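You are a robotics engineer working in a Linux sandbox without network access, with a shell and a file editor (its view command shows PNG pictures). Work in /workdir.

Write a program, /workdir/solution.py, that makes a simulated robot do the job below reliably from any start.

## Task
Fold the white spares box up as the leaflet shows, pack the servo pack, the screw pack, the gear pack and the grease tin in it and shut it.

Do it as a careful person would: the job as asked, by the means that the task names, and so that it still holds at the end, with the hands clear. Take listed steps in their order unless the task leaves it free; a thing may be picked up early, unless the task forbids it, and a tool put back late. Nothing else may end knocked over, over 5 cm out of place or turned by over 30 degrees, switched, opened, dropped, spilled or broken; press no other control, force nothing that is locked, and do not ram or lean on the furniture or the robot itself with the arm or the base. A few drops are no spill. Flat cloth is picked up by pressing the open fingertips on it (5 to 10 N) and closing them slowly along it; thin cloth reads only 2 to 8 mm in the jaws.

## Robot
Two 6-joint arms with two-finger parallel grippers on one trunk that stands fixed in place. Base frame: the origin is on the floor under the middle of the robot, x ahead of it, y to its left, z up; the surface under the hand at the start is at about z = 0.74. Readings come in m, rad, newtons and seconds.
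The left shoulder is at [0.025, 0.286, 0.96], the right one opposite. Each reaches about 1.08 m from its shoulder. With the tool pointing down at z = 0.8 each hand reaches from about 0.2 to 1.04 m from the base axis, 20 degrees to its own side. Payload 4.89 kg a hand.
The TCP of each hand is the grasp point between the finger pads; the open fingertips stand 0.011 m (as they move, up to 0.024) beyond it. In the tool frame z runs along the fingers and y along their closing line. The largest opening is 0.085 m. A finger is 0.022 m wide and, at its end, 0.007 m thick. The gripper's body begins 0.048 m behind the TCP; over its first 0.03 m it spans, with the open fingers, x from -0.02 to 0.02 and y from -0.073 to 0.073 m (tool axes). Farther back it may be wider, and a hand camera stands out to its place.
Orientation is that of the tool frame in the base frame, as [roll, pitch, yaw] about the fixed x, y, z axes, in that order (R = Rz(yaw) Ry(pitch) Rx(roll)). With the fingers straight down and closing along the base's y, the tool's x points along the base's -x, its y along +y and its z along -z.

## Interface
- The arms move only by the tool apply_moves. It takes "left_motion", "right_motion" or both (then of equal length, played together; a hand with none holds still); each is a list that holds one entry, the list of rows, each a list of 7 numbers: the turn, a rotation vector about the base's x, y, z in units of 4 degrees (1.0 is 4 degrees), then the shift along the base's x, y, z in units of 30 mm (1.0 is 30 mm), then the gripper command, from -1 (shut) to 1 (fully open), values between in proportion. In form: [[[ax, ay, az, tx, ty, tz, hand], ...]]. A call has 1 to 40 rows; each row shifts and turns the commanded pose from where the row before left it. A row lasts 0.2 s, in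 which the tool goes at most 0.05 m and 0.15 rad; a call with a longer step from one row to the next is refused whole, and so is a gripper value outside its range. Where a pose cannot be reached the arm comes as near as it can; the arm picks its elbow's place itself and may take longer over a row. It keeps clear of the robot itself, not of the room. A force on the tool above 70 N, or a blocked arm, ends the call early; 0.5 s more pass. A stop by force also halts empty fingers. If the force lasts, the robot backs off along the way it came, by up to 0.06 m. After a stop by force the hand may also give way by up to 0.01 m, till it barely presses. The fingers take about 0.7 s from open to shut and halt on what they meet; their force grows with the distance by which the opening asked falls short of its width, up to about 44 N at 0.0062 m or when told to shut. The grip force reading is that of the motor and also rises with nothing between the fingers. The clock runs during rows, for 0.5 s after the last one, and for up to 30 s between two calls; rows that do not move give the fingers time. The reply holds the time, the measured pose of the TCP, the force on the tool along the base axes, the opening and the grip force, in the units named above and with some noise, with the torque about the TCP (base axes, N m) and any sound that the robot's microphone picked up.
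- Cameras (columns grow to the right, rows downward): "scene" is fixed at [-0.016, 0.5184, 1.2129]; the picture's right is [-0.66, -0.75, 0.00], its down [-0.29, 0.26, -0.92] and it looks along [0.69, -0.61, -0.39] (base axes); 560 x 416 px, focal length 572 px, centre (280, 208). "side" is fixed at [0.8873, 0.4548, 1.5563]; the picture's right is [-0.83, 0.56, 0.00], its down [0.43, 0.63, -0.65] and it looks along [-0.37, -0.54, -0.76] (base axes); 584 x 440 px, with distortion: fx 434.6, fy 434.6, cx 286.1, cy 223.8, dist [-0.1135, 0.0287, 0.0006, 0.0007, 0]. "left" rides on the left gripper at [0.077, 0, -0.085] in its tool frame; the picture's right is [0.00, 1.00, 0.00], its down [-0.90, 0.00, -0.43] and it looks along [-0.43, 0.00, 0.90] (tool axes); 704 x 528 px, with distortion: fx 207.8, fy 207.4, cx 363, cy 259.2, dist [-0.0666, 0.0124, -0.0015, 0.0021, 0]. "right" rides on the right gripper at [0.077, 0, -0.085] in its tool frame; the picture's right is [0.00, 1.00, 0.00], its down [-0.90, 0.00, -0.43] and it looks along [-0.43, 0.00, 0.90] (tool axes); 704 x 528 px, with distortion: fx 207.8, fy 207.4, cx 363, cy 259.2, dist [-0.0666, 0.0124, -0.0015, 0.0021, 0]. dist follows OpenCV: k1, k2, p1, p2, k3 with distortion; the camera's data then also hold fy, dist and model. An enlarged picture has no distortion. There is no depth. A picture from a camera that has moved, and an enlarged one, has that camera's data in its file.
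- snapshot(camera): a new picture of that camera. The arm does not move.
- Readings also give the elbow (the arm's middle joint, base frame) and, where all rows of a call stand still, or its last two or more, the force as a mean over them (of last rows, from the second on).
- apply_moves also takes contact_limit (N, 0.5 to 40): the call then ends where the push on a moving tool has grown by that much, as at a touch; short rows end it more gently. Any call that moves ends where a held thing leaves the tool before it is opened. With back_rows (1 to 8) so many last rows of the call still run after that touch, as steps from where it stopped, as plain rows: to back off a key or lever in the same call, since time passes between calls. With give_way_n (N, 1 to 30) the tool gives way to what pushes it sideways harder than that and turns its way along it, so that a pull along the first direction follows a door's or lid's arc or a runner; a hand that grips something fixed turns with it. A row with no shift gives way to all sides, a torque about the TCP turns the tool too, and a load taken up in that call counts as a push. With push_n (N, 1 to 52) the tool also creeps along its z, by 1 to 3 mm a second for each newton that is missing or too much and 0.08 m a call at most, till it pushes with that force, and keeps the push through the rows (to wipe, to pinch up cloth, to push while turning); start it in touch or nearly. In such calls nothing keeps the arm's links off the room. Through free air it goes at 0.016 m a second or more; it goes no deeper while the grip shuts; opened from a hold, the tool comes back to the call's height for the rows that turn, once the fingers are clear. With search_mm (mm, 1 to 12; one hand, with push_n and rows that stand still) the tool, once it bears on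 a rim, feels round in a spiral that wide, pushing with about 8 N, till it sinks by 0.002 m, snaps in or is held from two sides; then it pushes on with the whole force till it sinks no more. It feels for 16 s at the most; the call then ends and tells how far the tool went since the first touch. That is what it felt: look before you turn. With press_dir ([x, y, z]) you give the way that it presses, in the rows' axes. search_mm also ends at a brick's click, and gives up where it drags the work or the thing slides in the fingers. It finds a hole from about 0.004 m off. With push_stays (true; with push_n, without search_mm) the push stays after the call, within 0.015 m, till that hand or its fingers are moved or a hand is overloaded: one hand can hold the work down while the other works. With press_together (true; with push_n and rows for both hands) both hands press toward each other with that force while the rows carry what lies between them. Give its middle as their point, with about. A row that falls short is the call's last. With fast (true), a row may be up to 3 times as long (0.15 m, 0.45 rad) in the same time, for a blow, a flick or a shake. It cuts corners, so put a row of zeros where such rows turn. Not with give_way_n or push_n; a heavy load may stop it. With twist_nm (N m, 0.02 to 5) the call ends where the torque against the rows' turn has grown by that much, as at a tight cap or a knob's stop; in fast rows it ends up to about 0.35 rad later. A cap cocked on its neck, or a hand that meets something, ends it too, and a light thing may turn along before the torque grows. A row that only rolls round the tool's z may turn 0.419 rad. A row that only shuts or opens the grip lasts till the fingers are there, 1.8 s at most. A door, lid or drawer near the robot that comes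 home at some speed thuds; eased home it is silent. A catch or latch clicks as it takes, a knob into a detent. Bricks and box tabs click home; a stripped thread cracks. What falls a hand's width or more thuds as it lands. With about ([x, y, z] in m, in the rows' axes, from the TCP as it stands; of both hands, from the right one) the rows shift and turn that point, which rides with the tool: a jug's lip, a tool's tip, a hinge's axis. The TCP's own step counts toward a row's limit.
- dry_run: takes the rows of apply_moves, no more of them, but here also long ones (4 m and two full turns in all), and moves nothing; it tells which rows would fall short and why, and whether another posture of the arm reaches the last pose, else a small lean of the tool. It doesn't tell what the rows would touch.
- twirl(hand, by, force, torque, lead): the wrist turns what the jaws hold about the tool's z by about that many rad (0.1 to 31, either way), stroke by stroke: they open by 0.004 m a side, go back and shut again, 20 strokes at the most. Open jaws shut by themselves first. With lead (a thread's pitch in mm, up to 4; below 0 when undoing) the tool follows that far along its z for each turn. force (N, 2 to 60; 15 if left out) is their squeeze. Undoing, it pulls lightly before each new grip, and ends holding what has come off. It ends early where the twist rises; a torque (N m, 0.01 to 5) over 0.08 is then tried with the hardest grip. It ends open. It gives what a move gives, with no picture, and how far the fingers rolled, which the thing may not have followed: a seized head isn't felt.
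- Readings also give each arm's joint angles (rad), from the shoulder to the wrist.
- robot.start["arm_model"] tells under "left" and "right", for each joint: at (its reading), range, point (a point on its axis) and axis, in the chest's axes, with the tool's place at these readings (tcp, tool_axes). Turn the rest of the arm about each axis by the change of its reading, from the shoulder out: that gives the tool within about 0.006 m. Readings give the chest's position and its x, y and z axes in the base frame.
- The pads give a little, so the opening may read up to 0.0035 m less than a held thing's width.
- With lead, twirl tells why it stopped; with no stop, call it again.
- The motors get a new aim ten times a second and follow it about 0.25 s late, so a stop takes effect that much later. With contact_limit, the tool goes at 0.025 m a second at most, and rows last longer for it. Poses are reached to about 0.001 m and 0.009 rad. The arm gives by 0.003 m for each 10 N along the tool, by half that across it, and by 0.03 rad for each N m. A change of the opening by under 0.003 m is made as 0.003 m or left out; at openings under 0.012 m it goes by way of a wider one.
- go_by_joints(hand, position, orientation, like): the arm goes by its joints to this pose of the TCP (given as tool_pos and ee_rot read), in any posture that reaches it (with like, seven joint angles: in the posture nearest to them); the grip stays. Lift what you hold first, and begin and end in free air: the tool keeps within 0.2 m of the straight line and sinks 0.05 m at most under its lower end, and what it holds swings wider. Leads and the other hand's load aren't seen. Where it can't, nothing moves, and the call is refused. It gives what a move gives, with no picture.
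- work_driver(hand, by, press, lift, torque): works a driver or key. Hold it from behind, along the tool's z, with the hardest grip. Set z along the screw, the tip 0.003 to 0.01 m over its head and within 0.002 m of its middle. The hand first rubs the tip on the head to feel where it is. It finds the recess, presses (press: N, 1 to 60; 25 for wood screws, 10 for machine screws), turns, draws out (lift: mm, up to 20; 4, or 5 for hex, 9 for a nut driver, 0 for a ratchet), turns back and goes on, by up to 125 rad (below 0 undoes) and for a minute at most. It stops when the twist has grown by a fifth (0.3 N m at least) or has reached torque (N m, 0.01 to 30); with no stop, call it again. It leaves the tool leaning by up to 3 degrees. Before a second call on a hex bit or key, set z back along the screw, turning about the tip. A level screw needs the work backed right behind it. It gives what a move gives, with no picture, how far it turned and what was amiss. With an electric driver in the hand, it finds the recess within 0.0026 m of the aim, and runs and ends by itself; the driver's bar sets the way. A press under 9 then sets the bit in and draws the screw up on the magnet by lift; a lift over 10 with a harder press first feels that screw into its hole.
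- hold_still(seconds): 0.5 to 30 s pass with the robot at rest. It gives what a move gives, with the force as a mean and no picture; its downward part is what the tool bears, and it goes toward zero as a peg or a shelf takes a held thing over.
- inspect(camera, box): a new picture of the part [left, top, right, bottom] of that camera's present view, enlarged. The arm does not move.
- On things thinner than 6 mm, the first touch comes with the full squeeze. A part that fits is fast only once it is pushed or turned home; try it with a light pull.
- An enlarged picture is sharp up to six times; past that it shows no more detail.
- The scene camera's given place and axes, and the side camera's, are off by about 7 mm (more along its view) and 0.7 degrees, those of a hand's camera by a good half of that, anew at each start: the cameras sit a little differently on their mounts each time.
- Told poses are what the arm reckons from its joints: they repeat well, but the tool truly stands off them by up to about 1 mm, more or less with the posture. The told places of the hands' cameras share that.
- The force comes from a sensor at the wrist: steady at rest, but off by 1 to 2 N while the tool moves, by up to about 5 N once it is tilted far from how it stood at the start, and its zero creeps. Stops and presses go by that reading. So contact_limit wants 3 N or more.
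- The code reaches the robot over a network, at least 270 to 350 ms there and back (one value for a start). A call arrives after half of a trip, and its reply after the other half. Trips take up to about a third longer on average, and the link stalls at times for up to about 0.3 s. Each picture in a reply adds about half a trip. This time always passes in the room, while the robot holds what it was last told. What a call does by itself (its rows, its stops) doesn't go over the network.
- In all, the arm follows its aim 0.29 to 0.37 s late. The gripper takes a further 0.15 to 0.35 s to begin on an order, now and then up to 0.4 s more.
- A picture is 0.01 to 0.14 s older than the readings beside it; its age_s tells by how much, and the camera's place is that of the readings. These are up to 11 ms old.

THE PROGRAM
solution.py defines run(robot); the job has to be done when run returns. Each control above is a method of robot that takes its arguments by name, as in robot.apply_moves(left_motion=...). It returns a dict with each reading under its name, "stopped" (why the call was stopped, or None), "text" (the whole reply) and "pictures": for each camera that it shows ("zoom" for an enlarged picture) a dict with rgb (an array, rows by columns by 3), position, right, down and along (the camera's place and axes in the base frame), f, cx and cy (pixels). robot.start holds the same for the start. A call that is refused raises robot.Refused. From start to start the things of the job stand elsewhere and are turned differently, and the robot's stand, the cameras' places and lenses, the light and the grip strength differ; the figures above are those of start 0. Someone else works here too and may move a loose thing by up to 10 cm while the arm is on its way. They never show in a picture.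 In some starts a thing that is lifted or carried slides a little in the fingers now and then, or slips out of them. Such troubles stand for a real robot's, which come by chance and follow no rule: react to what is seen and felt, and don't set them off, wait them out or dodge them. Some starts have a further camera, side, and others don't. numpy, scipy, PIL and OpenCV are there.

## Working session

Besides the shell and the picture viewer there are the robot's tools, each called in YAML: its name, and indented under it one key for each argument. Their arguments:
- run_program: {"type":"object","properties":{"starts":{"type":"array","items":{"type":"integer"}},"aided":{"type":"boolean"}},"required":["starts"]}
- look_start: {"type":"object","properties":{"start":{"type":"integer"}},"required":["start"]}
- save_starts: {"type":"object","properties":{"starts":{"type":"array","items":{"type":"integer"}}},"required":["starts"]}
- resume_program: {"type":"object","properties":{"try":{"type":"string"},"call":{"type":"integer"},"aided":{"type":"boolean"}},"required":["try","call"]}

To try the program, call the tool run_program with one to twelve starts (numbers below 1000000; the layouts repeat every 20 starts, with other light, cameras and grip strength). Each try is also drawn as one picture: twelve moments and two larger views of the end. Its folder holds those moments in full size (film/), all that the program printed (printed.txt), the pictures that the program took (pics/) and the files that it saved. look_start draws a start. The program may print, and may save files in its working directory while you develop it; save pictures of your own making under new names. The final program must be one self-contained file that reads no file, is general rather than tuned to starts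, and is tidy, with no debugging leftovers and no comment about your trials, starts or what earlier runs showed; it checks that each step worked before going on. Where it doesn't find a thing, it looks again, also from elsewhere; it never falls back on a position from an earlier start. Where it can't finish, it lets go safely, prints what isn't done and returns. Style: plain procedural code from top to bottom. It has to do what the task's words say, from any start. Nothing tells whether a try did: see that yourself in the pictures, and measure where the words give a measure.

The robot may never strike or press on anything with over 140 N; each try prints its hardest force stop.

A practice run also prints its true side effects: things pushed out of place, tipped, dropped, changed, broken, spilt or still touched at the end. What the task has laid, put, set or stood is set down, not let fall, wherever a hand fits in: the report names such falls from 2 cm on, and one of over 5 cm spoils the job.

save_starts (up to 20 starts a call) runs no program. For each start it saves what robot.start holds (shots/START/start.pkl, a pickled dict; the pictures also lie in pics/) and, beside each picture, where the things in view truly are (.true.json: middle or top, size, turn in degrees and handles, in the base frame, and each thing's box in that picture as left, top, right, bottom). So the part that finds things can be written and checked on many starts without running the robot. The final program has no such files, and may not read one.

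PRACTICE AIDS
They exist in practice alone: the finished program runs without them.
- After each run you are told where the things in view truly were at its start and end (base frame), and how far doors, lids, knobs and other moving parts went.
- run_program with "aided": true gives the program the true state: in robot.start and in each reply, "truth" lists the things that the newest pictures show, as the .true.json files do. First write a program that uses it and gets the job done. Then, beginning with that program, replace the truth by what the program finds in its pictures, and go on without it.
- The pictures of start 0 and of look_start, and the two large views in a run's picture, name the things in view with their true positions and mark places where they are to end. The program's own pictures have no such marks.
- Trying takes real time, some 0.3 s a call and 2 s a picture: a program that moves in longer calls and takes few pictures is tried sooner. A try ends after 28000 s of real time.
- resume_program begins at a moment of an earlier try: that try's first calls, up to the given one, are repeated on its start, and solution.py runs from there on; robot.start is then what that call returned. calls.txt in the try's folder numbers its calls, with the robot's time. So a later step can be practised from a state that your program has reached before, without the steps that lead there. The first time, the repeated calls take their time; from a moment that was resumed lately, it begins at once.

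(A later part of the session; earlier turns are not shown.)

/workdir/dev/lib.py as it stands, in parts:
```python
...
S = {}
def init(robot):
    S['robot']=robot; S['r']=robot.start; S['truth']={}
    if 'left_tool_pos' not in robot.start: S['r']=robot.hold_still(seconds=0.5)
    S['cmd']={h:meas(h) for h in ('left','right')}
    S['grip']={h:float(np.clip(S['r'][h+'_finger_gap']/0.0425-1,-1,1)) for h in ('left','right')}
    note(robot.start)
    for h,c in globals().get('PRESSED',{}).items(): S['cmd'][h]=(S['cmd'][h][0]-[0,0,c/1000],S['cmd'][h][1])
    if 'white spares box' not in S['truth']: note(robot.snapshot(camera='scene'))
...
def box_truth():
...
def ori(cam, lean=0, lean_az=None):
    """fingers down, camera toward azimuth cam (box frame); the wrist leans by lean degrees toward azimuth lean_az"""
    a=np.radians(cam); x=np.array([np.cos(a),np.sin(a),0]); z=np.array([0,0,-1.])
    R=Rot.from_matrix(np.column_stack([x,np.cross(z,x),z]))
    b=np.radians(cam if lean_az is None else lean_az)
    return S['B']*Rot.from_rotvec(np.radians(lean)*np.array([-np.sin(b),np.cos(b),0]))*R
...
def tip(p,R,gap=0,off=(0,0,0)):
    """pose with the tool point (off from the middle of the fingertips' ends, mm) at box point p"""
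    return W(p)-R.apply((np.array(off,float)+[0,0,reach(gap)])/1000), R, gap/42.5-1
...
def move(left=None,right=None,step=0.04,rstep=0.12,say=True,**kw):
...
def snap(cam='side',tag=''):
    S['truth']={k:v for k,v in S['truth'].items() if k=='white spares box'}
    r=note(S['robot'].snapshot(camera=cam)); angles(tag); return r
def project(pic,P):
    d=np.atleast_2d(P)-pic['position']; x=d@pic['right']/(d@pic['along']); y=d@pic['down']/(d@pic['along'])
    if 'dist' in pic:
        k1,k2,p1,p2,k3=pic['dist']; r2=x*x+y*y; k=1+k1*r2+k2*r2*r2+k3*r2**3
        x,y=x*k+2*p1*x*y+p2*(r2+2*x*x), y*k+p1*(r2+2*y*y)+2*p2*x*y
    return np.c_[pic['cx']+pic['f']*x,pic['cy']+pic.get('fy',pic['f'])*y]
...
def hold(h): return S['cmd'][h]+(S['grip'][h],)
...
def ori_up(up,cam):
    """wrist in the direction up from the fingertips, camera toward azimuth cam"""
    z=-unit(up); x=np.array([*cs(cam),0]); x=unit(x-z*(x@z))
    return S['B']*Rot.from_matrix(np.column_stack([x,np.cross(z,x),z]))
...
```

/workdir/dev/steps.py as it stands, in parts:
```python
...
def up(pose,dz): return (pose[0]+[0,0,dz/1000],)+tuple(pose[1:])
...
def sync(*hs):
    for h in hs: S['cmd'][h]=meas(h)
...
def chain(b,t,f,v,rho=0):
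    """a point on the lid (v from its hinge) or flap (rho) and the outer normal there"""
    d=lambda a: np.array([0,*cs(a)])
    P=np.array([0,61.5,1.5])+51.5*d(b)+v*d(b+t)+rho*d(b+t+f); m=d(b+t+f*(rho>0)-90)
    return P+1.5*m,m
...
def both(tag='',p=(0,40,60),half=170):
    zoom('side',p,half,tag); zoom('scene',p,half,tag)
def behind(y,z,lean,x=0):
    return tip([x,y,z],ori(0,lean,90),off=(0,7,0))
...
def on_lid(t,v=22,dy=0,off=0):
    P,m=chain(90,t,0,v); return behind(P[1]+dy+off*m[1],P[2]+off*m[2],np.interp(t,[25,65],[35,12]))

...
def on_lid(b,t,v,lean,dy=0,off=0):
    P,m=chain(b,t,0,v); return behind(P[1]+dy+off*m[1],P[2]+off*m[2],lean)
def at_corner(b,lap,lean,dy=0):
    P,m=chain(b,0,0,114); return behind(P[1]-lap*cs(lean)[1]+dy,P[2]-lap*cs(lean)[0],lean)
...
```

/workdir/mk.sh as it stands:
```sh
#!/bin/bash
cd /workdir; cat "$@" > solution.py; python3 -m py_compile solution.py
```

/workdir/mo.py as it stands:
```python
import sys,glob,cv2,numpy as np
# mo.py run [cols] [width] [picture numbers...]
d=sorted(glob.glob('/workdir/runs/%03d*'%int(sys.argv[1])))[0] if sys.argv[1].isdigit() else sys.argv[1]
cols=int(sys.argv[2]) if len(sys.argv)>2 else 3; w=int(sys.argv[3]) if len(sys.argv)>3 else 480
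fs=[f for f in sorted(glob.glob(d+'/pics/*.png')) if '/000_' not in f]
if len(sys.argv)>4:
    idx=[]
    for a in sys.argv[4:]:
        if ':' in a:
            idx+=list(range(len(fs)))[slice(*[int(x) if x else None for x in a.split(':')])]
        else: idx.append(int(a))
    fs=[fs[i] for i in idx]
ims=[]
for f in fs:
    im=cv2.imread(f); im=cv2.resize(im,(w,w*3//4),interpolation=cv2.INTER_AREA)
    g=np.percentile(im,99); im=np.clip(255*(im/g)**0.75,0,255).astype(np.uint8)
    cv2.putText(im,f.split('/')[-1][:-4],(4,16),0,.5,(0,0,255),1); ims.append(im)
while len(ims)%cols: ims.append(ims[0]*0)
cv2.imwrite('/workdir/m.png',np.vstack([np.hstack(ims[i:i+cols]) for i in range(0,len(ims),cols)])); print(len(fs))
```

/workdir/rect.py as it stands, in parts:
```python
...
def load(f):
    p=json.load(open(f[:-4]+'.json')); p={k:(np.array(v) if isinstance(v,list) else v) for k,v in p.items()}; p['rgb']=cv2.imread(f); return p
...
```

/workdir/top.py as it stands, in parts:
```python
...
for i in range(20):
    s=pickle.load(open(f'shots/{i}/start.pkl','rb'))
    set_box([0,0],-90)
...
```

View /workdir/m.png

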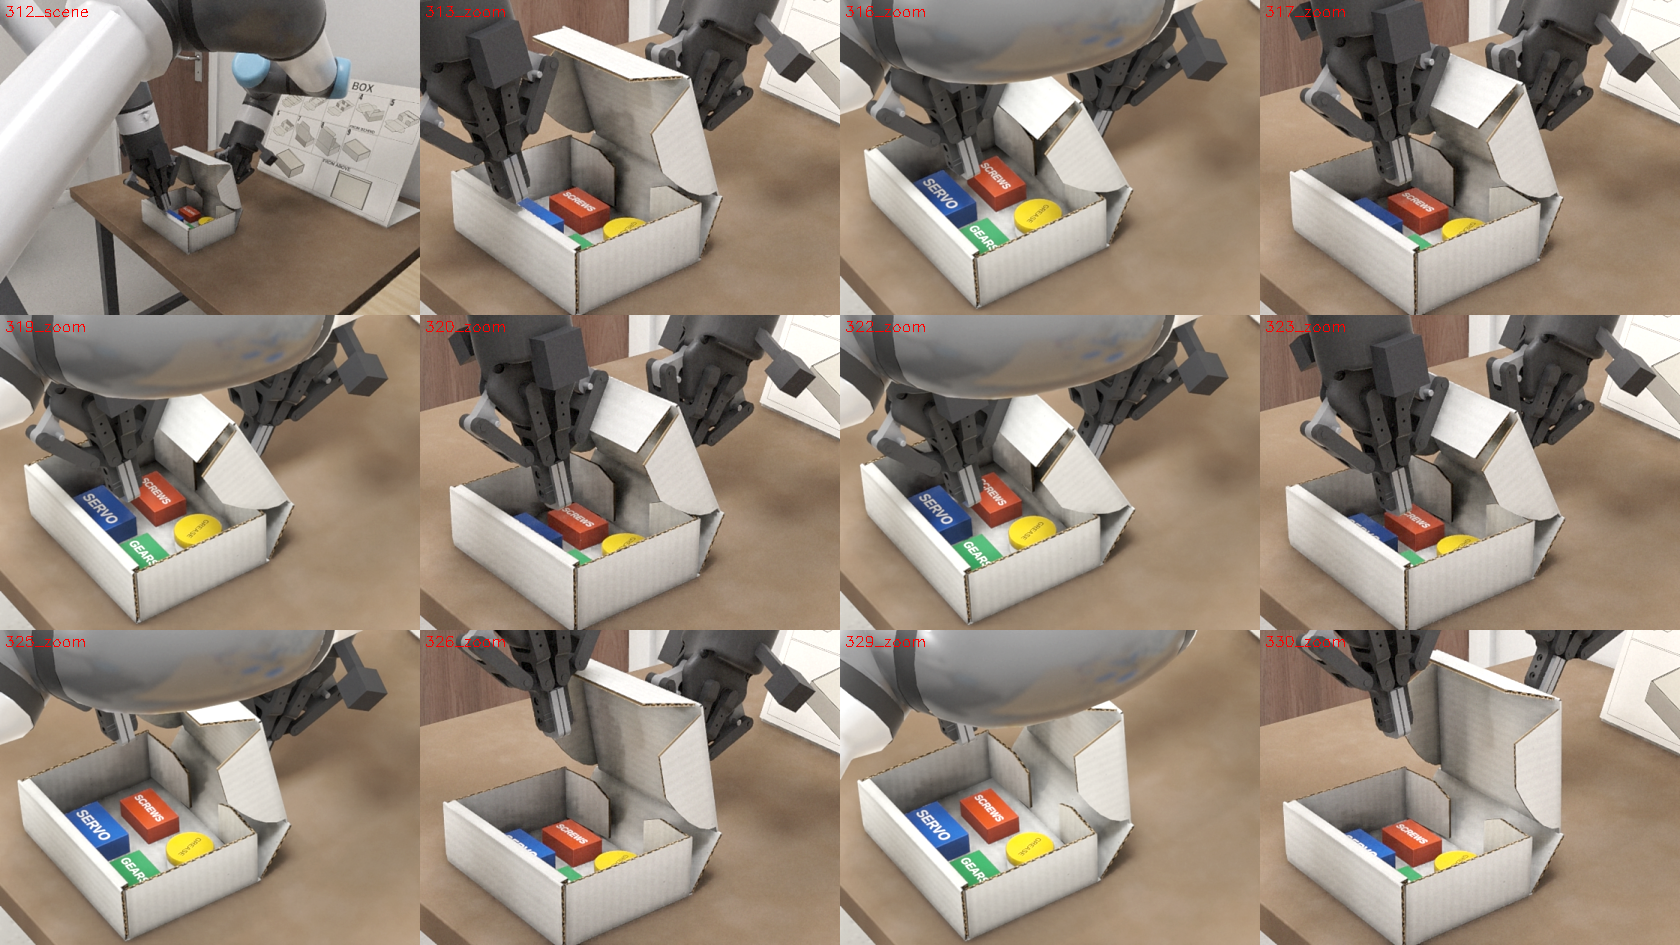

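```bash
cd /workdir && cat > dev/e1.py <<'EOF'
def run(robot):
    init(robot); snap('scene'); box_truth()
    p,R,g=hold('left'); d=lambda y,z: (p+S['B'].apply([0,y/1000,z/1000]),R,g)
    move(left=[d(0,-5)],step=0.002)
    RA=ori(0,28,70); A=lambda y,z: tip([0,y,z],RA,off=(0,-7,0))
    move(right=[behind(70,46,30),behind(70,80,30),A(20,85)],step=0.01); both('over')
    move(right=[A(15,62)],step=0.004); both('62')
    move(right=[A(15,56)],step=0.002); both('56')
    move(right=[A(15,51)],step=0.002); both('51')
    move(right=[A(15,47)],step=0.002); both('47')
    move(left=[d(0,3),d(-10,10),d(-25,60)],step=0.004); both('let go')
    move(right=[A(15,57)],step=0.002); both('57')
    move(right=[A(15,90)],step=0.004); both('90')
    robot.hold_still(seconds=10); both('free')
EOF
./mk.sh dev/lib.py dev/steps.py dev/e1.py
```

```text
(no output)
```

resume_program:
  try: "runs/033_start4"
  call: 256
  aided: true

```text
start 4: the program ran to its end; ended at 636 s after 31 calls; force stops 0; side effects: none; picture: runs/035_start4/film.png
truly, at the start (base frame, m): white spares box middle [0.596, 0.05, 0.741], turned -87.0 degrees; servo pack middle [0.601, 0.328, 0.75], turned -13.0 degrees; white spares box inside top [0.598, 0.05, 0.743], turned -87.0 degrees; screw pack middle [0.611, -0.168, 0.748], turned -135.0 degrees; gear pack middle [0.594, 0.233, 0.748], turned -25.0 degrees; grease tin middle [0.792, -0.189, 0.748], turned -159.0 degrees; white spares box left front ear middle [0.504, 0.153, 0.741], turned to -0.0 degrees (shut 90.0, open 0.0); white spares box right front ear middle [0.514, -0.06, 0.741], turned to -0.0 degrees (shut 90.0, open 0.0); white spares box left side middle [0.592, 0.157, 0.741], turned to -0.0 degrees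 (shut 90.0, open 0.0); white spares box right side middle [0.601, -0.057, 0.741], turned to -0.0 degrees (shut 90.0, open 0.0); white spares box left back ear middle [0.678, 0.161, 0.741], turned to 0.0 degrees (shut 90.0, open 0.0); white spares box right back ear middle [0.688, -0.053, 0.741], turned to 0.0 degrees (shut 90.0, open 0.0); white spares box front wall middle [0.509, 0.046, 0.741], turned to -0.0 degrees (shut 90.0, open 0.0); white spares box wall top middle [0.48, 0.045, 0.741], turned to -0.0 degrees (shut 90.0, open 0.0); white spares box inner wall middle [0.452, 0.044, 0.741], turned to -0.0 degrees (shut 90.0, open 0.0); white spares box back wall middle [0.684, 0.054, 0.741], turned to -0.0 degrees (shut 90.0, open 0.0)
truly, at the end (base frame, m): white spares box middle [0.497, 0.053, 0.741], turned -88.0 degrees; servo pack middle [0.474, 0.083, 0.753], turned -87.0 degrees; white spares box inside top [0.499, 0.053, 0.743], turned -88.0 degrees; gear pack middle [0.477, 0.018, 0.751], turned -88.0 degrees; white spares box wall top middle [0.439, 0.051, 0.793], turned to 81.1 degrees (shut 90.0, open 0.0); white spares box lid middle [0.504, 0.053, 0.789], turned to 95.5 degrees (shut 90.0, open 0.0); white spares box back wall middle [0.56, 0.055, 0.767], turned to 87.7 degrees (shut 90.0, open 0.0); white spares box right back ear middle [0.558, 0.002, 0.767], turned to 89.5 degrees (shut 90.0, open 0.0); white spares box left back ear middle [0.554, 0.108, 0.767], turned to 89.5 degrees (shut 90.0, open 0.0); white spares box inner wall middle [0.443, 0.051, 0.768], turned to 98.0 degrees (shut 90.0, open 0.0); white spares box front wall middle [0.435, 0.05, 0.767], turned to 89.5 degrees (shut 90.0, open 0.0); white spares box lid flap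 middle [0.447, 0.051, 0.765], turned to 84.2 degrees (shut 90.0, open 0.0); white spares box left front ear middle [0.437, 0.103, 0.767], turned to 89.6 degrees (shut 90.0, open 0.0); white spares box right lid wing middle [0.505, -0.024, 0.771], turned to 90.8 degrees (shut 90.0, open 0.0); white spares box right side middle [0.5, -0.029, 0.767], turned to 89.9 degrees (shut 90.0, open 0.0); white spares box left lid wing middle [0.5, 0.13, 0.771], turned to 90.3 degrees (shut 90.0, open 0.0)
truly, parts that move: white spares box left front ear turns from 90 (shut) to 0 (open) degrees: -0 at the start, -0 to 89.6 on the way, 89.6 at the end; white spares box right front ear turns from 90 (shut) to 0 (open) degrees: -0 at the start, -0 to 89.6 on the way, 89.6 at the end; white spares box left side turns from 90 (shut) to 0 (open) degrees: -0 at the start, -0 to -0 on the way, -0 at the end; white spares box right side turns from 90 (shut) to 0 (open) degrees: -0 at the start, -0 to 89.9 on the way, 89.9 at the end; white spares box left back ear turns from 90 (shut) to 0 (open) degrees: 0 at the start, 0 to 89.5 on the way, 89.5 at the end; white spares box right back ear turns from 90 (shut) to 0 (open) degrees: 0 at the start, 0 to 89.5 on the way, 89.5 at the end; white spares box front wall turns from 90 (shut) to 0 (open) degrees: -0 at the start, -0 to 89.5 on the way, 89.5 at the end; white spares box wall top turns from 90 (shut) to 0 (open) degrees: -0 at the start, -0 to 81.2 on the way, 81.1 at the end
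89 rfe=90 rlw=94 wt=81
#5 over box [0.539, 0.051] -90.0 0 bw=85 fw=90 iw=98 lfe=90 llw=93 lid=74 flap=116 rbe=89 rfe=90 rlw=94 wt=81
  t=601.0 r tip [ 0.7 10.9 73. ] err [0.4 2.2 7.9] rot 0.4 F [ 2.1  2.1 19.6] gap 0.0 
#7 62 box [0.539, 0.051] -90.0 0 bw=86 fw=90 iw=98 lfe=90 llw=93 lid=76 flap=119 rbe=89 rfe=90 rlw=94 wt=81
#8 62 box [0.539, 0.051] -90.0 0 bw=86 fw=90 iw=98 lfe=90 llw=93 lid=76 flap=119 rbe=89 rfe=90 rlw=94 wt=81
  t=603.8 r tip [ 0.3 10.7 72.5] err [-0.   2.1 13.3] rot 0.6 F [ 3.6 -0.7 33.2] gap 0.0 
#10 56 box [0.539, 0.051] -90.0 0 bw=86 fw=90 iw=98 lfe=90 llw=93 lid=76 flap=119 rbe=89 rfe=90 rlw=94 wt=81
#11 56 box [0.539, 0.051] -90.0 0 bw=86 fw=90 iw=98 lfe=90 llw=93 lid=76 flap=119 rbe=89 rfe=90 rlw=94 wt=81
  t=606.5 r tip [ 0.1 10.9 72. ] err [-0.2  2.3 17.8] rot 0.7 F [ 4.4 -2.3 42.1] gap 0.0 
#13 51 box [0.539, 0.052] -90.0 0 bw=86 fw=90 iw=98 lfe=90 llw=93 lid=76 flap=119 rbe=89 rfe=90 rlw=93 wt=81
#14 51 box [0.539, 0.052] -90.0 0 bw=86 fw=90 iw=98 lfe=90 llw=93 lid=76 flap=119 rbe=89 rfe=90 rlw=93 wt=81
  t=609.1 r tip [-0.  11.5 70.8] err [-0.3  2.9 20.6] rot 0.7 F [ 2.7 -2.  49.2] gap 0.8 
#16 47 box [0.539, 0.052] -90.0 0 bw=86 fw=90 iw=98 lfe=90 llw=92 lid=77 flap=119 rbe=89 rfe=90 rlw=93 wt=81
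#17 47 box [0.539, 0.052] -90.0 0 bw=86 fw=90 iw=98 lfe=90 llw=92 lid=77 flap=119 rbe=89 rfe=90 rlw=92 wt=81
  t=615.3 l tip [  1.4 -77.9 113.7] err [ 0.7 -2.6 -1.8] rot 0.3 F [ 0.4  0.  -0.5] gap 0.0 
#19 let go box [0.498, 0.052] -88.0 15 bw=88 fw=90 iw=98 lbe=90 lfe=90 lid=96 flap=86 rbe=90 rfe=90 rlw=91 wt=81
#20 let go box [0.498, 0.052] -88.0 14 bw=88 fw=90 iw=98 lbe=90 lfe=90 lid=96 flap=86 rbe=90 rfe=90 rlw=91 wt=81
  t=618.6 r tip [ 0.7  8.8 60.2] err [0.5 0.1 0.1] rot 0.3 F [0.2 0.5 0.3] gap 0.0 
#22 57 box [0.497, 0.053] -88.0 0 bw=88 fw=90 iw=98 lbe=90 llw=90 lid=96 flap=84 rbe=90 rlw=91 rs=90 wt=81
#23 57 box [0.497, 0.053] -88.0 0 bw=88 fw=90 iw=98 lbe=90 llw=90 lid=96 flap=84 rbe=90 rlw=91 rs=90 wt=81
  t=622.4 r tip [ 0.6  9.1 93.6] err [0.4 0.4 0.5] rot 0.3 F [-0.3  0.6  0. ] gap 0.0 
#25 90 box [0.497, 0.053] -88.0 0 bw=88 fw=90 iw=98 lbe=90 lfe=90 lid=96 flap=84 rbe=90 rfe=90 rlw=91 wt=81
#26 90 box [0.497, 0.053] -88.0 0 bw=88 fw=90 iw=98 lbe=90 lfe=90 lid=96 flap=84 rbe=90 rfe=90 rlw=91 wt=81
#27 free box [0.497, 0.053] -88.0 0 bw=88 fw=90 iw=98 lbe=90 lfe=90 lid=96 flap=84 rbe=90 rfe=90 rlw=91 wt=81
#28 free box [0.497, 0.053] -88.0 0 bw=88 fw=90 iw=98 lbe=90 lfe=90 lid=96 flap=84 rbe=90 rfe=90 rlw=91 wt=81
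```

```bash
cd /workdir && python3 mo.py 35 4 420 -18 -16 -14 -12 -10 -8 -6 -4 -3 -2 -1; head -8 runs/035_start4/printed.txt
```

```text
11
#1  box [0.54, 0.051] -90.0 0 bw=86 fw=89 iw=98 lbe=89 lfe=90 llw=94 lid=75 flap=115 rbe=89 rfe=90 wt=81
  t=593.3 l tip [  1.1 -49.3  51.7] err [0.4 0.7 1.1] rot 0.4 F [0.3 1.5 8.4] gap 0.0 
  t=596.7 r tip [ 0.  13.4 87.7] err [-0.2 -0.4 -0.4] rot 0.3 F [-0.   0.2  0.2] gap 0.0 
#4 over box [0.539, 0.051] -90.0 0 bw=85 fw=90 iw=98 lfe=90 llw=93 lid=74 flap=116 rbe=89 rfe=90 rlw=94 wt=81
#5 over box [0.539, 0.051] -90.0 0 bw=85 fw=90 iw=98 lfe=90 llw=93 lid=74 flap=116 rbe=89 rfe=90 rlw=94 wt=81
  t=601.0 r tip [ 0.7 10.9 73. ] err [0.4 2.2 7.9] rot 0.4 F [ 2.1  2.1 19.6] gap 0.0 
#7 62 box [0.539, 0.051] -90.0 0 bw=86 fw=90 iw=98 lfe=90 llw=93 lid=76 flap=119 rbe=89 rfe=90 rlw=94 wt=81
#8 62 box [0.539, 0.051] -90.0 0 bw=86 fw=90 iw=98 lfe=90 llw=93 lid=76 flap=119 rbe=89 rfe=90 rlw=94 wt=81
```

View /workdir/m.png

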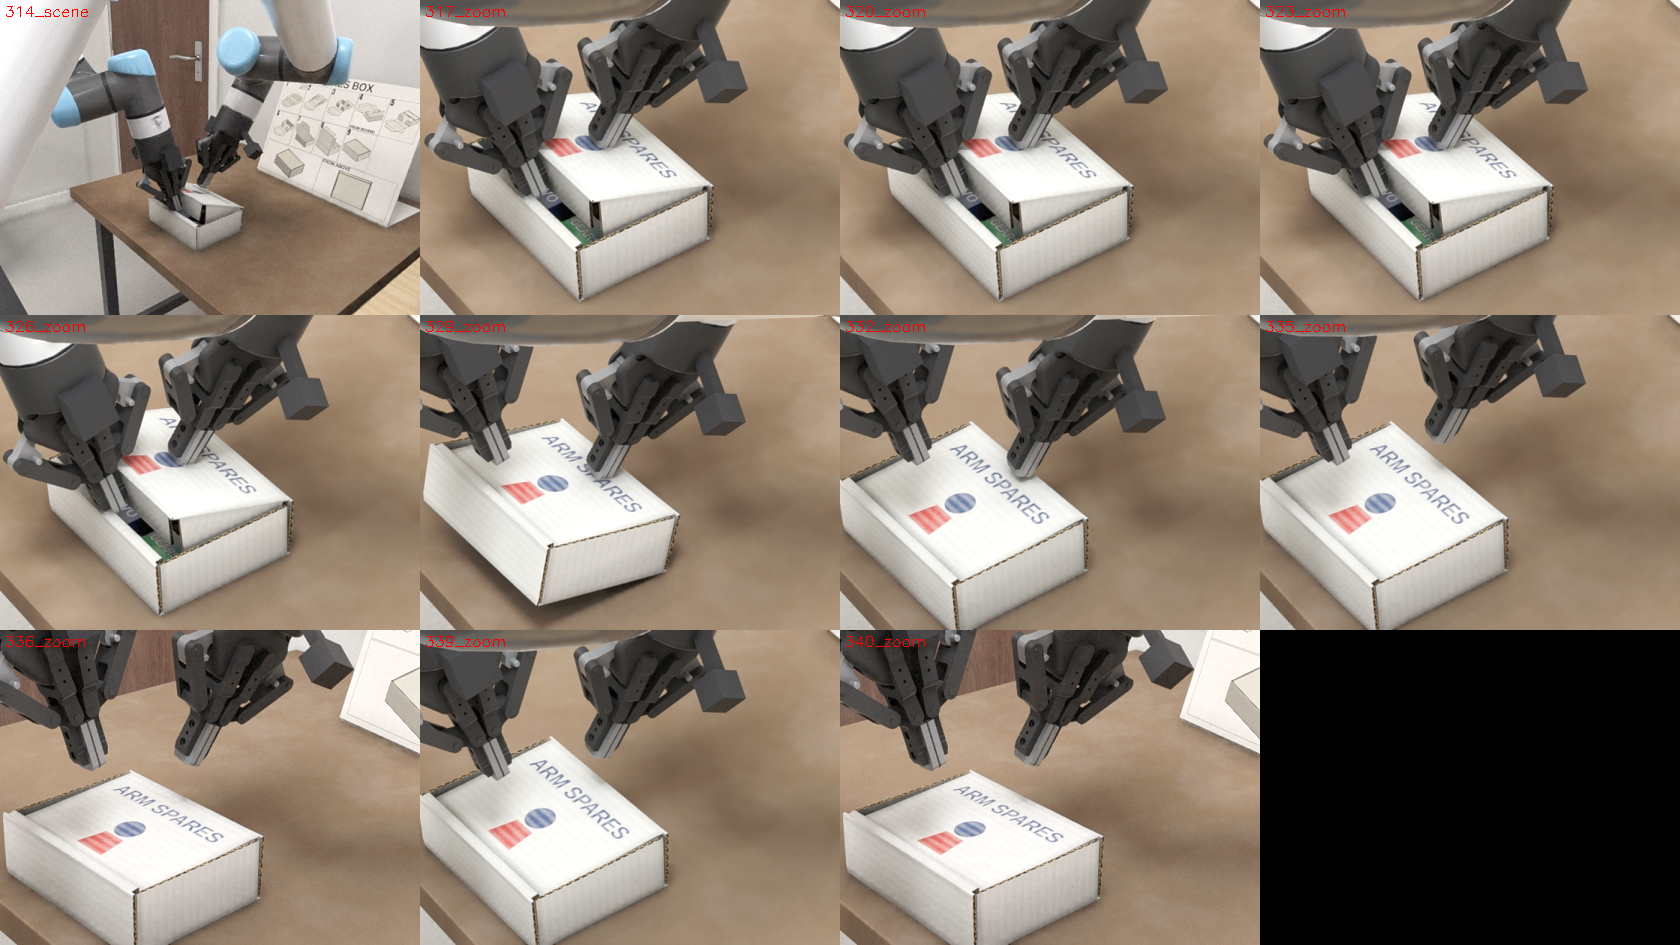

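```bash
cd /workdir && cat >> dev/steps.py <<'EOF'
def before(y,z=45,lean=35,x=0):
    return tip([x,y,z],ori(-90,lean),off=(-11,0,0))
def on_flap(t,f,dy=0,rho=27,off=0,b=90):
    P,m=chain(b,t,f,113,rho); lean=np.interp(b+t+f,[190,265],[2,8])
    return tip(P+off*m+[0,dy,0],ori_up([-0.1,-np.tan(np.radians(lean)),1],-90),off=(-11,0,0))
EOF
cat > dev/e1.py <<'EOF'
def run(robot):
    init(robot); snap('scene'); box_truth()
    move(left=[before(-80,110),before(-75,49)],right=[tip([170,-30,200],ori(0)),tip([150,215,200],ori(0)),behind(215,185,10),at_corner(38,22,15,dy=22)],say=False); sync('left','right')
    move(left=before(-62.5,46,36))
    move(right=[at_corner(b,np.interp(b,[38,76],[22,12]),np.interp(b,[38,76],[15,29])) for b in range(36,77,4)]+[on_lid(76,0,v,np.interp(v,[45,100],[38,31]),off=-1) for v in range(100,44,-11)]+[on_lid(b,0,45,38,off=-2) for b in range(76,91,2)])
    A=lambda t,off=-2.5: on_lid(90,t,45,np.interp(t,[0,60],[38,25]),off=off)
    move(right=[A(t) for t in range(0,58,3)]); both('57')
    move(left=[before(-75,46,36),before(-130,60,30),before(-130,150,10),on_flap(55,48,off=30)]); both('over')
    move(left=[on_flap(55,48,off=10),on_flap(56,50),on_flap(58,56),on_flap(60,62),on_flap(62,70)],step=0.005); both('on flap')
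    move(right=[A(57,12),behind(75,75,30),behind(72,46,30),behind(61,46,30)],step=0.01); both('behind')
    move(left=[on_flap(62+(f-70)/17,f) for f in range(70,104,3)]); both('flap')
    move(left=[on_flap(t,103-(t-64)/3) for t in range(64,77,1)]); both('in')
    move(left=up(hold('left'),-4),step=0.002)
    RA=ori(0,28,70); A=lambda y,z: tip([0,y,z],RA,off=(0,7,0))
    move(right=[behind(70,46,30),behind(70,80,30),A(8,90)],step=0.01)
    move(right=[A(8,72)],step=0.003); both('held')
    p,R,g=hold('left'); d=lambda y,z: (p+S['B'].apply([0,y/1000,z/1000]),R,g)
    move(left=[d(0,5),d(-4,8),d(-20,12),d(-30,50)],step=0.003); both('let go')
    move(right=[A(8,58)],step=0.002); both('58')
    move(left=[before(-44,90,0),before(-44,60,0)]); move(left=before(-44,52,0),step=0.002); both('flush')
    move(left=before(-70,130,0),right=A(30,130),step=0.01); both('free')
    robot.hold_still(seconds=30); both('free')
EOF
./mk.sh dev/lib.py dev/steps.py dev/e1.py
```

```text
(no output)
```

resume_program:
  try: "runs/029_start4"
  call: 231
  aided: true

```text
start 4: the program ran to its end; ended at 649 s after 45 calls; force stops 0; side effects: none; picture: runs/036_start4/film.png
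truly, at the start (base frame, m): white spares box middle [0.596, 0.05, 0.741], turned -87.0 degrees; servo pack middle [0.601, 0.328, 0.75], turned -13.0 degrees; white spares box inside top [0.598, 0.05, 0.743], turned -87.0 degrees; screw pack middle [0.611, -0.168, 0.748], turned -135.0 degrees; gear pack middle [0.594, 0.233, 0.748], turned -25.0 degrees; grease tin middle [0.792, -0.189, 0.748], turned -159.0 degrees; white spares box left front ear middle [0.504, 0.153, 0.741], turned to -0.0 degrees (shut 90.0, open 0.0); white spares box right front ear middle [0.514, -0.06, 0.741], turned to -0.0 degrees (shut 90.0, open 0.0); white spares box left side middle [0.592, 0.157, 0.741], turned to -0.0 degrees (shut 90.0, open 0.0); white spares box right side middle [0.601, -0.057, 0.741], turned to -0.0 degrees (shut 90.0, open 0.0); white spares box left back ear middle [0.678, 0.161, 0.741], turned to 0.0 degrees (shut 90.0, open 0.0); white spares box right back ear middle [0.688, -0.053, 0.741], turned to 0.0 degrees (shut 90.0, open 0.0); white spares box front wall middle [0.509, 0.046, 0.741], turned to -0.0 degrees (shut 90.0, open 0.0); white spares box wall top middle [0.48, 0.045, 0.741], turned to -0.0 degrees (shut 90.0, open 0.0); white spares box inner wall middle [0.452, 0.044, 0.741], turned to -0.0 degrees (shut 90.0, open 0.0); white spares box back wall middle [0.684, 0.054, 0.741], turned to -0.0 degrees (shut 90.0, open 0.0)
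truly, at the end (base frame, m): white spares box middle [0.543, 0.05, 0.741], turned -90.0 degrees; servo pack middle [0.519, 0.081, 0.753], turned -89.0 degrees; white spares box inside top [0.545, 0.05, 0.743], turned -90.0 degrees; screw pack middle [0.567, 0.078, 0.751], turned -90.0 degrees; gear pack middle [0.519, 0.017, 0.751], turned -90.0 degrees; grease tin middle [0.568, 0.017, 0.751], turned -160.0 degrees; white spares box wall top middle [0.485, 0.05, 0.793], turned to 80.9 degrees (shut 90.0, open 0.0); white spares box lid middle [0.55, 0.05, 0.791], turned to 94.0 degrees (shut 90.0, open 0.0); white spares box back wall middle [0.606, 0.051, 0.767], turned to 87.6 degrees (shut 90.0, open 0.0); white spares box front wall middle [0.481, 0.05, 0.767], turned to 89.5 degrees (shut 90.0, open 0.0); white spares box inner wall middle [0.489, 0.05, 0.768], turned to 98.2 degrees (shut 90.0, open 0.0); white spares box lid flap middle [0.493, 0.05, 0.768], turned to 85.8 degrees (shut 90.0, open 0.0); white spares box right back ear middle [0.602, -0.003, 0.767], turned to 89.6 degrees (shut 90.0, open 0.0); white spares box left back ear middle [0.601, 0.104, 0.767], turned to 89.6 degrees (shut 90.0, open 0.0); white spares box left front ear middle [0.485, 0.102, 0.767], turned to 89.6 degrees (shut 90.0, open 0.0); white spares box right front ear middle [0.485, -0.002, 0.767], turned to 89.6 degrees (shut 90.0, open 0.0)
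truly, parts that move: white spares box left front ear turns from 90 (shut) to 0 (open) degrees: -0 at the start, -0 to 90 on the way, 89.6 at the end; white spares box right front ear turns from 90 (shut) to 0 (open) degrees: -0 at the start, -0 to 89.7 on the way, 89.6 at the end; white spares box left side turns from 90 (shut) to 0 (open) degrees: -0 at the start, -0 to 88.9 on the way, 88.9 at the end; white spares box right side turns from 90 (shut) to 0 (open) degrees: -0 at the start, -0 to 89.4 on the way, 89.4 at the end; white spares box left back ear turns from 90 (shut) to 0 (open) degrees: 0 at the start, 0 to 90.1 on the way, 89.6 at the end; white spares box right back ear turns from 90 (shut) to 0 (open) degrees: 0 at the start, 0 to 90 on the way, 89.6 at the end; white spares box front wall turns from 90 (shut) to 0 (open) degrees: -0 at the start, -0 to 90.5 on the way, 89.5 at the end; white spares box wall top turns from 90 (shut) to 0 (open) degrees: -0 at the start, -0 to 81 on the way, 80.9 at the end
w=98 lbe=89 lfe=90 lid=67 flap=96 rbe=89 rfe=90 wt=81
#19 flap box [0.543, 0.05] -90.0 0 bw=87 fw=90 iw=98 lbe=89 lfe=90 lid=67 flap=96 rbe=89 rfe=90 wt=81
  t=589.0 l tip [  0.1 -63.9  54. ] err [-0.1 -1.1  2. ] rot 0.2 F [ 0.6 -1.3  3.3] gap 0.0 
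#21 in box [0.543, 0.05] -90.0 0 bw=88 fw=90 iw=98 lbe=89 lfe=90 lid=74 flap=96 rbe=89 rfe=90 wt=81
#22 in box [0.543, 0.05] -90.0 0 bw=88 fw=90 iw=98 lbe=89 lfe=90 lid=74 flap=96 rbe=89 rfe=90 wt=81
  t=591.6 l tip [  0.1 -63.8  53.7] err [-0.1 -1.1  5.6] rot 0.3 F [-0.5 -2.6 11.4] gap 0.0 
  t=595.0 r tip [-0.6 13.7 86.6] err [-0.3 -0.6 -0.4] rot 0.2 F [-0.2  1.4  0. ] gap 0.0 
  t=597.4 r tip [-0.8 14.3 70. ] err [-0.5  0.1  1. ] rot 0.3 F [ 0.1 -1.1  5.2] gap 0.0 
#26 held box [0.543, 0.05] -90.0 0 bw=86 fw=90 iw=98 lfe=90 lid=78 flap=95 rbe=89 rfe=90 rlw=95 wt=81
#27 held box [0.543, 0.05] -90.0 0 bw=86 fw=90 iw=98 lbe=89 lfe=90 lid=78 flap=95 rbe=89 rlw=95 wt=81
  t=604.3 l tip [ -0.9 -93.9  98.7] err [-1.  -1.1  0.7] rot 0.2 F [ 0.6  0.6 -0.1] gap 0.0 
#29 let go box [0.543, 0.05] -90.0 0 bw=86 fw=90 iw=98 lbe=89 llw=94 lid=78 flap=94 rbe=89 rlw=95 wt=81
#30 let go box [0.543, 0.05] -90.0 0 bw=86 fw=90 iw=98 lbe=89 llw=94 lid=78 flap=94 rbe=89 rlw=95 wt=81
  t=607.7 r tip [-0.9 14.2 56.1] err [-0.6  0.   1.1] rot 0.3 F [ 0.2 -0.5  5.8] gap 0.0 
#32 58 box [0.543, 0.05] -90.0 0 bw=88 iw=98 lbe=90 llw=93 lid=93 flap=87 rbe=90 rlw=94 rs=89 wt=81
#33 58 box [0.543, 0.05] -90.0 0 bw=88 iw=98 lbe=90 llw=93 lid=93 flap=87 rbe=90 rlw=94 rs=89 wt=81
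  t=610.4 l tip [ -0.3 -56.3  60.8] err [-0.3 -1.3  0.8] rot 0.5 F [0.2 0.6 0.6] gap 0.0 
  t=612.4 l tip [ -0.5 -56.1  54.6] err [-0.5 -1.1  2.6] rot 0.5 F [ 0.1 -0.7  6. ] gap 0.0 
#36 flush box [0.543, 0.05] -90.0 0 bw=88 fw=90 iw=98 lbe=90 lfe=90 lid=94 flap=86 rbe=90 rfe=90 wt=81
#37 flush box [0.543, 0.05] -90.0 0 bw=88 fw=90 iw=98 lbe=90 lfe=90 lid=94 flap=86 rbe=90 rlw=94 wt=81
  t=616.2 l tip [ -0.2 -82.2 130.4] err [-0.3 -1.3  0.4] rot 0.6 F [-0.5  0.5 -0.2] gap 0.0 
  t=616.2 r tip [ -0.3  36.  125.9] err [ 0.  -0.2 -1.1] rot 0.3 F [-0.5  0.9 -0.2] gap 0.0 
#39 free box [0.543, 0.05] -90.0 0 bw=88 fw=90 iw=98 lbe=90 lfe=90 lid=94 flap=86 rbe=90 rfe=90 wt=81
#40 free box [0.543, 0.05] -90.0 0 bw=88 fw=90 iw=98 lbe=90 lfe=90 lid=94 flap=86 rbe=90 rlw=94 wt=81
#41 free box [0.543, 0.05] -90.0 0 bw=88 fw=90 iw=98 lbe=90 lfe=90 lid=94 flap=86 rbe=90 rfe=90 wt=81
#42 free box [0.543, 0.05] -90.0 0 bw=88 fw=90 iw=98 lbe=90 lfe=90 lid=94 flap=86 rbe=90 rlw=94 wt=81
```

```bash
cd /workdir && python3 mo.py 36 4 420 -23 -21 -19 -17 -15 -13 -11 -9 -7 -5 -3 -1; awk '!/^#/ || !s[$2 $3]++' runs/036_start4/printed.txt | head -22
```

```text
12
#1  box [0.544, 0.05] -90.0 0 fw=90 iw=98 lbe=85 lfe=90 llw=95 ls=89 rbe=85 rlw=95 rs=89 wt=81
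  t=555.0 l tip [ -0.3 -72.   39.7] err [-0.4 -0.7  0.2] rot 0.3 F [ 1.5 -1.   1.7] gap 0.0 
  t=561.0 r tip [-0.7 66.6 93.5] err [-0.6  0.1 -0.2] rot 0.3 F [0.3 2.6 1.3] gap 0.0 
  t=566.0 r tip [-0.7 29.8 74.4] err [-0.7  0.3  0.7] rot 0.2 F [1.  2.3 4. ] gap 0.0 
#6 57 box [0.543, 0.05] -90.0 0 bw=90 fw=90 iw=98 lbe=90 lfe=90 llw=95 lid=55 flap=48 rbe=90 wt=81
  t=570.8 l tip [ -0.1 -75.7 142.5] err [-0.1 -0.3  0.5] rot 0.4 F [-0.3  0.2 -0.5] gap 0.0 
#9 over box [0.542, 0.05] -90.0 0 bw=90 lbe=90 llw=95 ls=89 lid=55 flap=48 rbe=90 rlw=95 rs=89 wt=81
  t=575.4 l tip [ -0.3 -71.7  89.1] err [-0.3 -1.4  0.8] rot 0.1 F [ 0.5 -0.9  1.6] gap 0.0 
#12 on flap box [0.543, 0.05] -90.0 0 bw=88 fw=90 iw=98 lbe=89 llw=95 lid=66 flap=61 rbe=89 rlw=95 wt=81
  t=579.9 r tip [-0.2 67.8 42.9] err [-0.2  0.6  0.4] rot 0.2 F [-0.7  2.6  1.2] gap 0.0 
#15 behind box [0.543, 0.05] -90.0 0 bw=88 fw=90 iw=98 lbe=89 lfe=90 lid=65 flap=61 rbe=89 rfe=90 wt=81
  t=584.3 l tip [ -0.  -60.4  76.1] err [-0.2 -1.8  0.8] rot 0.3 F [ 0.5 -3.6  2.2] gap 0.0 
#18 flap box [0.543, 0.05] -90.0 0 bw=87 fw=90 iw=98 lbe=89 lfe=90 lid=67 flap=96 rbe=89 rfe=90 wt=81
  t=589.0 l tip [  0.1 -63.9  54. ] err [-0.1 -1.1  2. ] rot 0.2 F [ 0.6 -1.3  3.3] gap 0.0 
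#21 in box [0.543, 0.05] -90.0 0 bw=88 fw=90 iw=98 lbe=89 lfe=90 lid=74 flap=96 rbe=89 rfe=90 wt=81
  t=591.6 l tip [  0.1 -63.8  53.7] err [-0.1 -1.1  5.6] rot 0.3 F [-0.5 -2.6 11.4] gap 0.0 
  t=595.0 r tip [-0.6 13.7 86.6] err [-0.3 -0.6 -0.4] rot 0.2 F [-0.2  1.4  0. ] gap 0.0 
  t=597.4 r tip [-0.8 14.3 70. ] err [-0.5  0.1  1. ] rot 0.3 F [ 0.1 -1.1  5.2] gap 0.0 
#26 held box [0.543, 0.05] -90.0 0 bw=86 fw=90 iw=98 lfe=90 lid=78 flap=95 rbe=89 rfe=90 rlw=95 wt=81
  t=604.3 l tip [ -0.9 -93.9  98.7] err [-1.  -1.1  0.7] rot 0.2 F [ 0.6  0.6 -0.1] gap 0.0 
#29 let go box [0.543, 0.05] -90.0 0 bw=86 fw=90 iw=98 lbe=89 llw=94 lid=78 flap=94 rbe=89 rlw=95 wt=81
  t=607.7 r tip [-0.9 14.2 56.1] err [-0.6  0.   1.1] rot 0.3 F [ 0.2 -0.5  5.8] gap 0.0 
```

View /workdir/m.png

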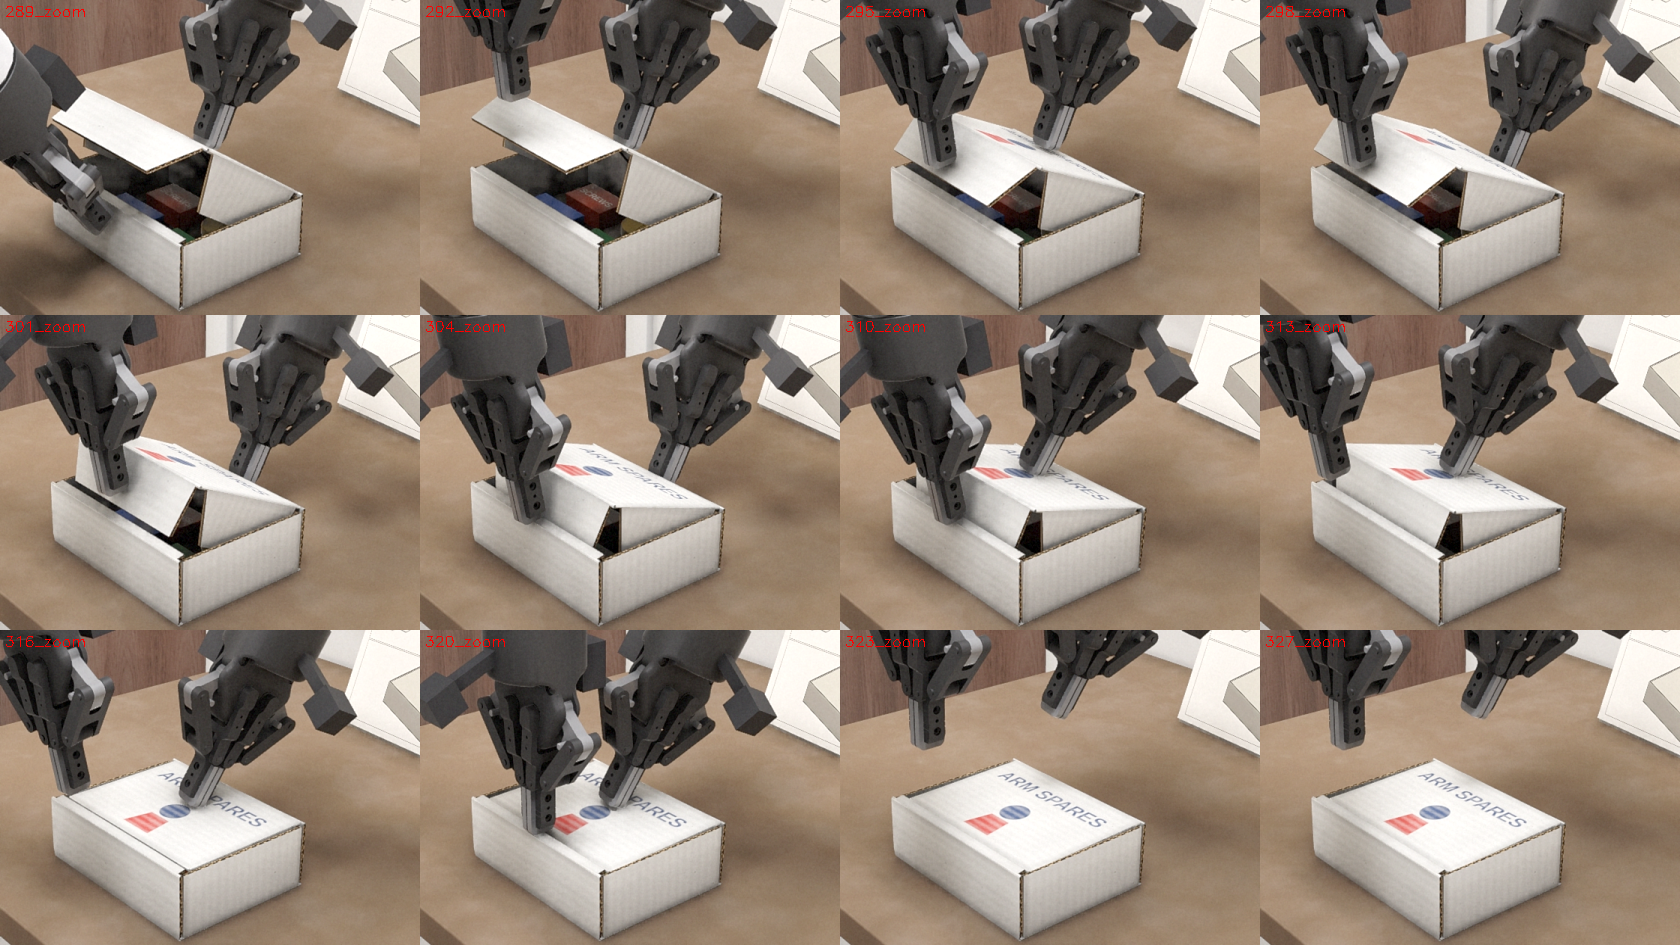

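```bash
cd /workdir && cp dev/e1.py dev/close_ok.py && cat rect.py && python3 - <<'EOF'
import pickle,cv2,numpy as np
ims=[]
for i in range(20):
    s=pickle.load(open(f'shots/{i}/start.pkl','rb'))
    im=cv2.resize(s['pictures']['left']['rgb'],(352,264),interpolation=cv2.INTER_AREA)[:,:,::-1].copy()
    cv2.putText(im,str(i),(4,16),0,0.6,(0,0,255),2); ims.append(im)
    p=s['pictures']['left']
    print(i,{k:(v['rgb'].shape[:2],round(v['f']),'dist' in v) for k,v in s['pictures'].items() if k!='right'},np.round(s['pictures']['scene']['position'],2))
cv2.imwrite('m.png',np.vstack([np.hstack(ims[i:i+5]) for i in range(0,20,5)]))
print(p.keys())
EOF
```

```text
import sys,glob,json,cv2,numpy as np
exec(open('/workdir/dev/lib.py').read())
def load(f):
    p=json.load(open(f[:-4]+'.json')); p={k:(np.array(v) if isinstance(v,list) else v) for k,v in p.items()}; p['rgb']=cv2.imread(f); return p
def rectify(p,x0,x1,y0,y1,z,k):
    X,Y=np.meshgrid(np.arange(x0,x1,1/k),np.arange(y1,y0,-1/k))
    P=S['c']+S['B'].apply(np.c_[X.ravel(),Y.ravel(),np.full(X.size,z)]/1000)
    uv=project(p,P).astype(np.float32).reshape(*X.shape,2)
    return cv2.remap(p['rgb'],uv[...,0],uv[...,1],cv2.INTER_CUBIC)
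if __name__=='__main__':
    set_box([0.5965,0.05],-87.4)
    fs=sorted(glob.glob('/workdir/runs/009*/pics/*zoom.png'))[:3]
    k=3.2;ims=[]
    for f,(y0,y1) in zip(fs[::-1],((110,285),(-20,130),(-190,0))):
        im=rectify(load(f),-150,150,y0,y1,3,k)
        for x in range(-140,141,20):
            cv2.line(im,(int((x+150)*k),0),(int((x+150)*k),8),(0,0,255),1); cv2.putText(im,str(x),(int((x+150)*k)-12,20),0,.35,(0,0,255),1)
        for y in range(-200,300,10):
            if y0<y<y1: cv2.line(im,(0,int((y1-y)*k)),(12,int((y1-y)*k)),(0,0,255),1); cv2.putText(im,str(y),(14,int((y1-y)*k)+4),0,.35,(0,0,255),1)
        ims.append(im)
    cv2.imwrite('/workdir/m.png',np.vstack(ims))
0 {'scene': ((416, 560), 572, False), 'left': ((528, 704), 208, True), 'side': ((440, 584), 435, True)} [-0.02  0.52  1.21]
1 {'scene': ((416, 560), 572, False), 'left': ((528, 704), 208, True), 'side': ((440, 584), 469, True)} [ 0.03 -1.    1.25]
2 {'scene': ((416, 560), 550, False), 'left': ((528, 704), 208, True), 'side': ((440, 584), 407, True)} [0.15 0.84 1.07]
3 {'scene': ((416, 560), 572, False), 'left': ((528, 704), 208, True), 'side': ((440, 584), 489, True)} [ 0.09 -0.69  1.23]
4 {'scene': ((416, 560), 516, False), 'left': ((528, 704), 208, True), 'side': ((440, 584), 541, True)} [ 0.08 -0.53  1.16]
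5 {'scene': ((416, 560), 572, False), 'left': ((528, 704), 208, True), 'side': ((440, 584), 541, True)} [0.01 1.01 1.28]
6 {'scene': ((416, 560), 523, False), 'left': ((528, 704), 208, True), 'side': ((440, 584), 541, True)} [0.01 0.69 1.13]
7 {'scene': ((416, 560), 569, False), 'left': ((528, 704), 208, True), 'side': ((440, 584), 475, True)} [0.37 0.75 1.1 ]
8 {'scene': ((416, 560), 553, False), 'left': ((528, 704), 208, True), 'side': ((440, 584), 431, True)} [ 0.11 -0.67  1.11]
9 {'scene': ((416, 560), 441, False), 'left': ((528, 704), 208, True), 'side': ((440, 584), 541, True)} [0.32 0.77 1.08]
10 {'scene': ((416, 560), 572, False), 'left': ((528, 704), 208, True), 'side': ((440, 584), 466, True)} [0.23 1.15 1.15]
11 {'scene': ((416, 560), 546, False), 'left': ((528, 704), 208, True), 'side': ((440, 584), 541, True)} [0.38 0.76 1.25]
12 {'scene': ((416, 560), 511, False), 'left': ((528, 704), 208, True), 'side': ((440, 584), 448, True)} [ 0.85 -0.81  1.25]
13 {'scene': ((416, 560), 491, False), 'left': ((528, 704), 208, True), 'side': ((440, 584), 541, True)} [ 0.27 -0.75  1.13]
14 {'scene': ((416, 560), 491, False), 'left': ((528, 704), 208, True), 'side': ((440, 584), 492, True)} [0.22 0.78 1.08]
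15 {'scene': ((416, 560), 572, False), 'left': ((528, 704), 208, True), 'side': ((440, 584), 449, True)} [ 0.91 -1.1   1.31]
16 {'scene': ((416, 560), 514, False), 'left': ((528, 704), 208, True), 'side': ((440, 584), 496, True)} [0.34 0.74 1.2 ]
17 {'scene': ((416, 560), 572, False), 'left': ((528, 704), 208, True), 'side': ((440, 584), 525, True)} [0.43 0.88 1.07]
18 {'scene': ((416, 560), 572, False), 'left': ((528, 704), 208, True), 'side': ((440, 584), 541, True)} [ 0.06 -0.48  1.1 ]
19 {'scene': ((416, 560), 571, False), 'left': ((528, 704), 208, True), 'side': ((440, 584), 464, True)} [ 0.34 -0.74  1.17]
dict_keys(['position', 'right', 'down', 'along', 'f', 'cx', 'cy', 'fy', 'dist', 'model', 'age_s', 'rgb'])
```

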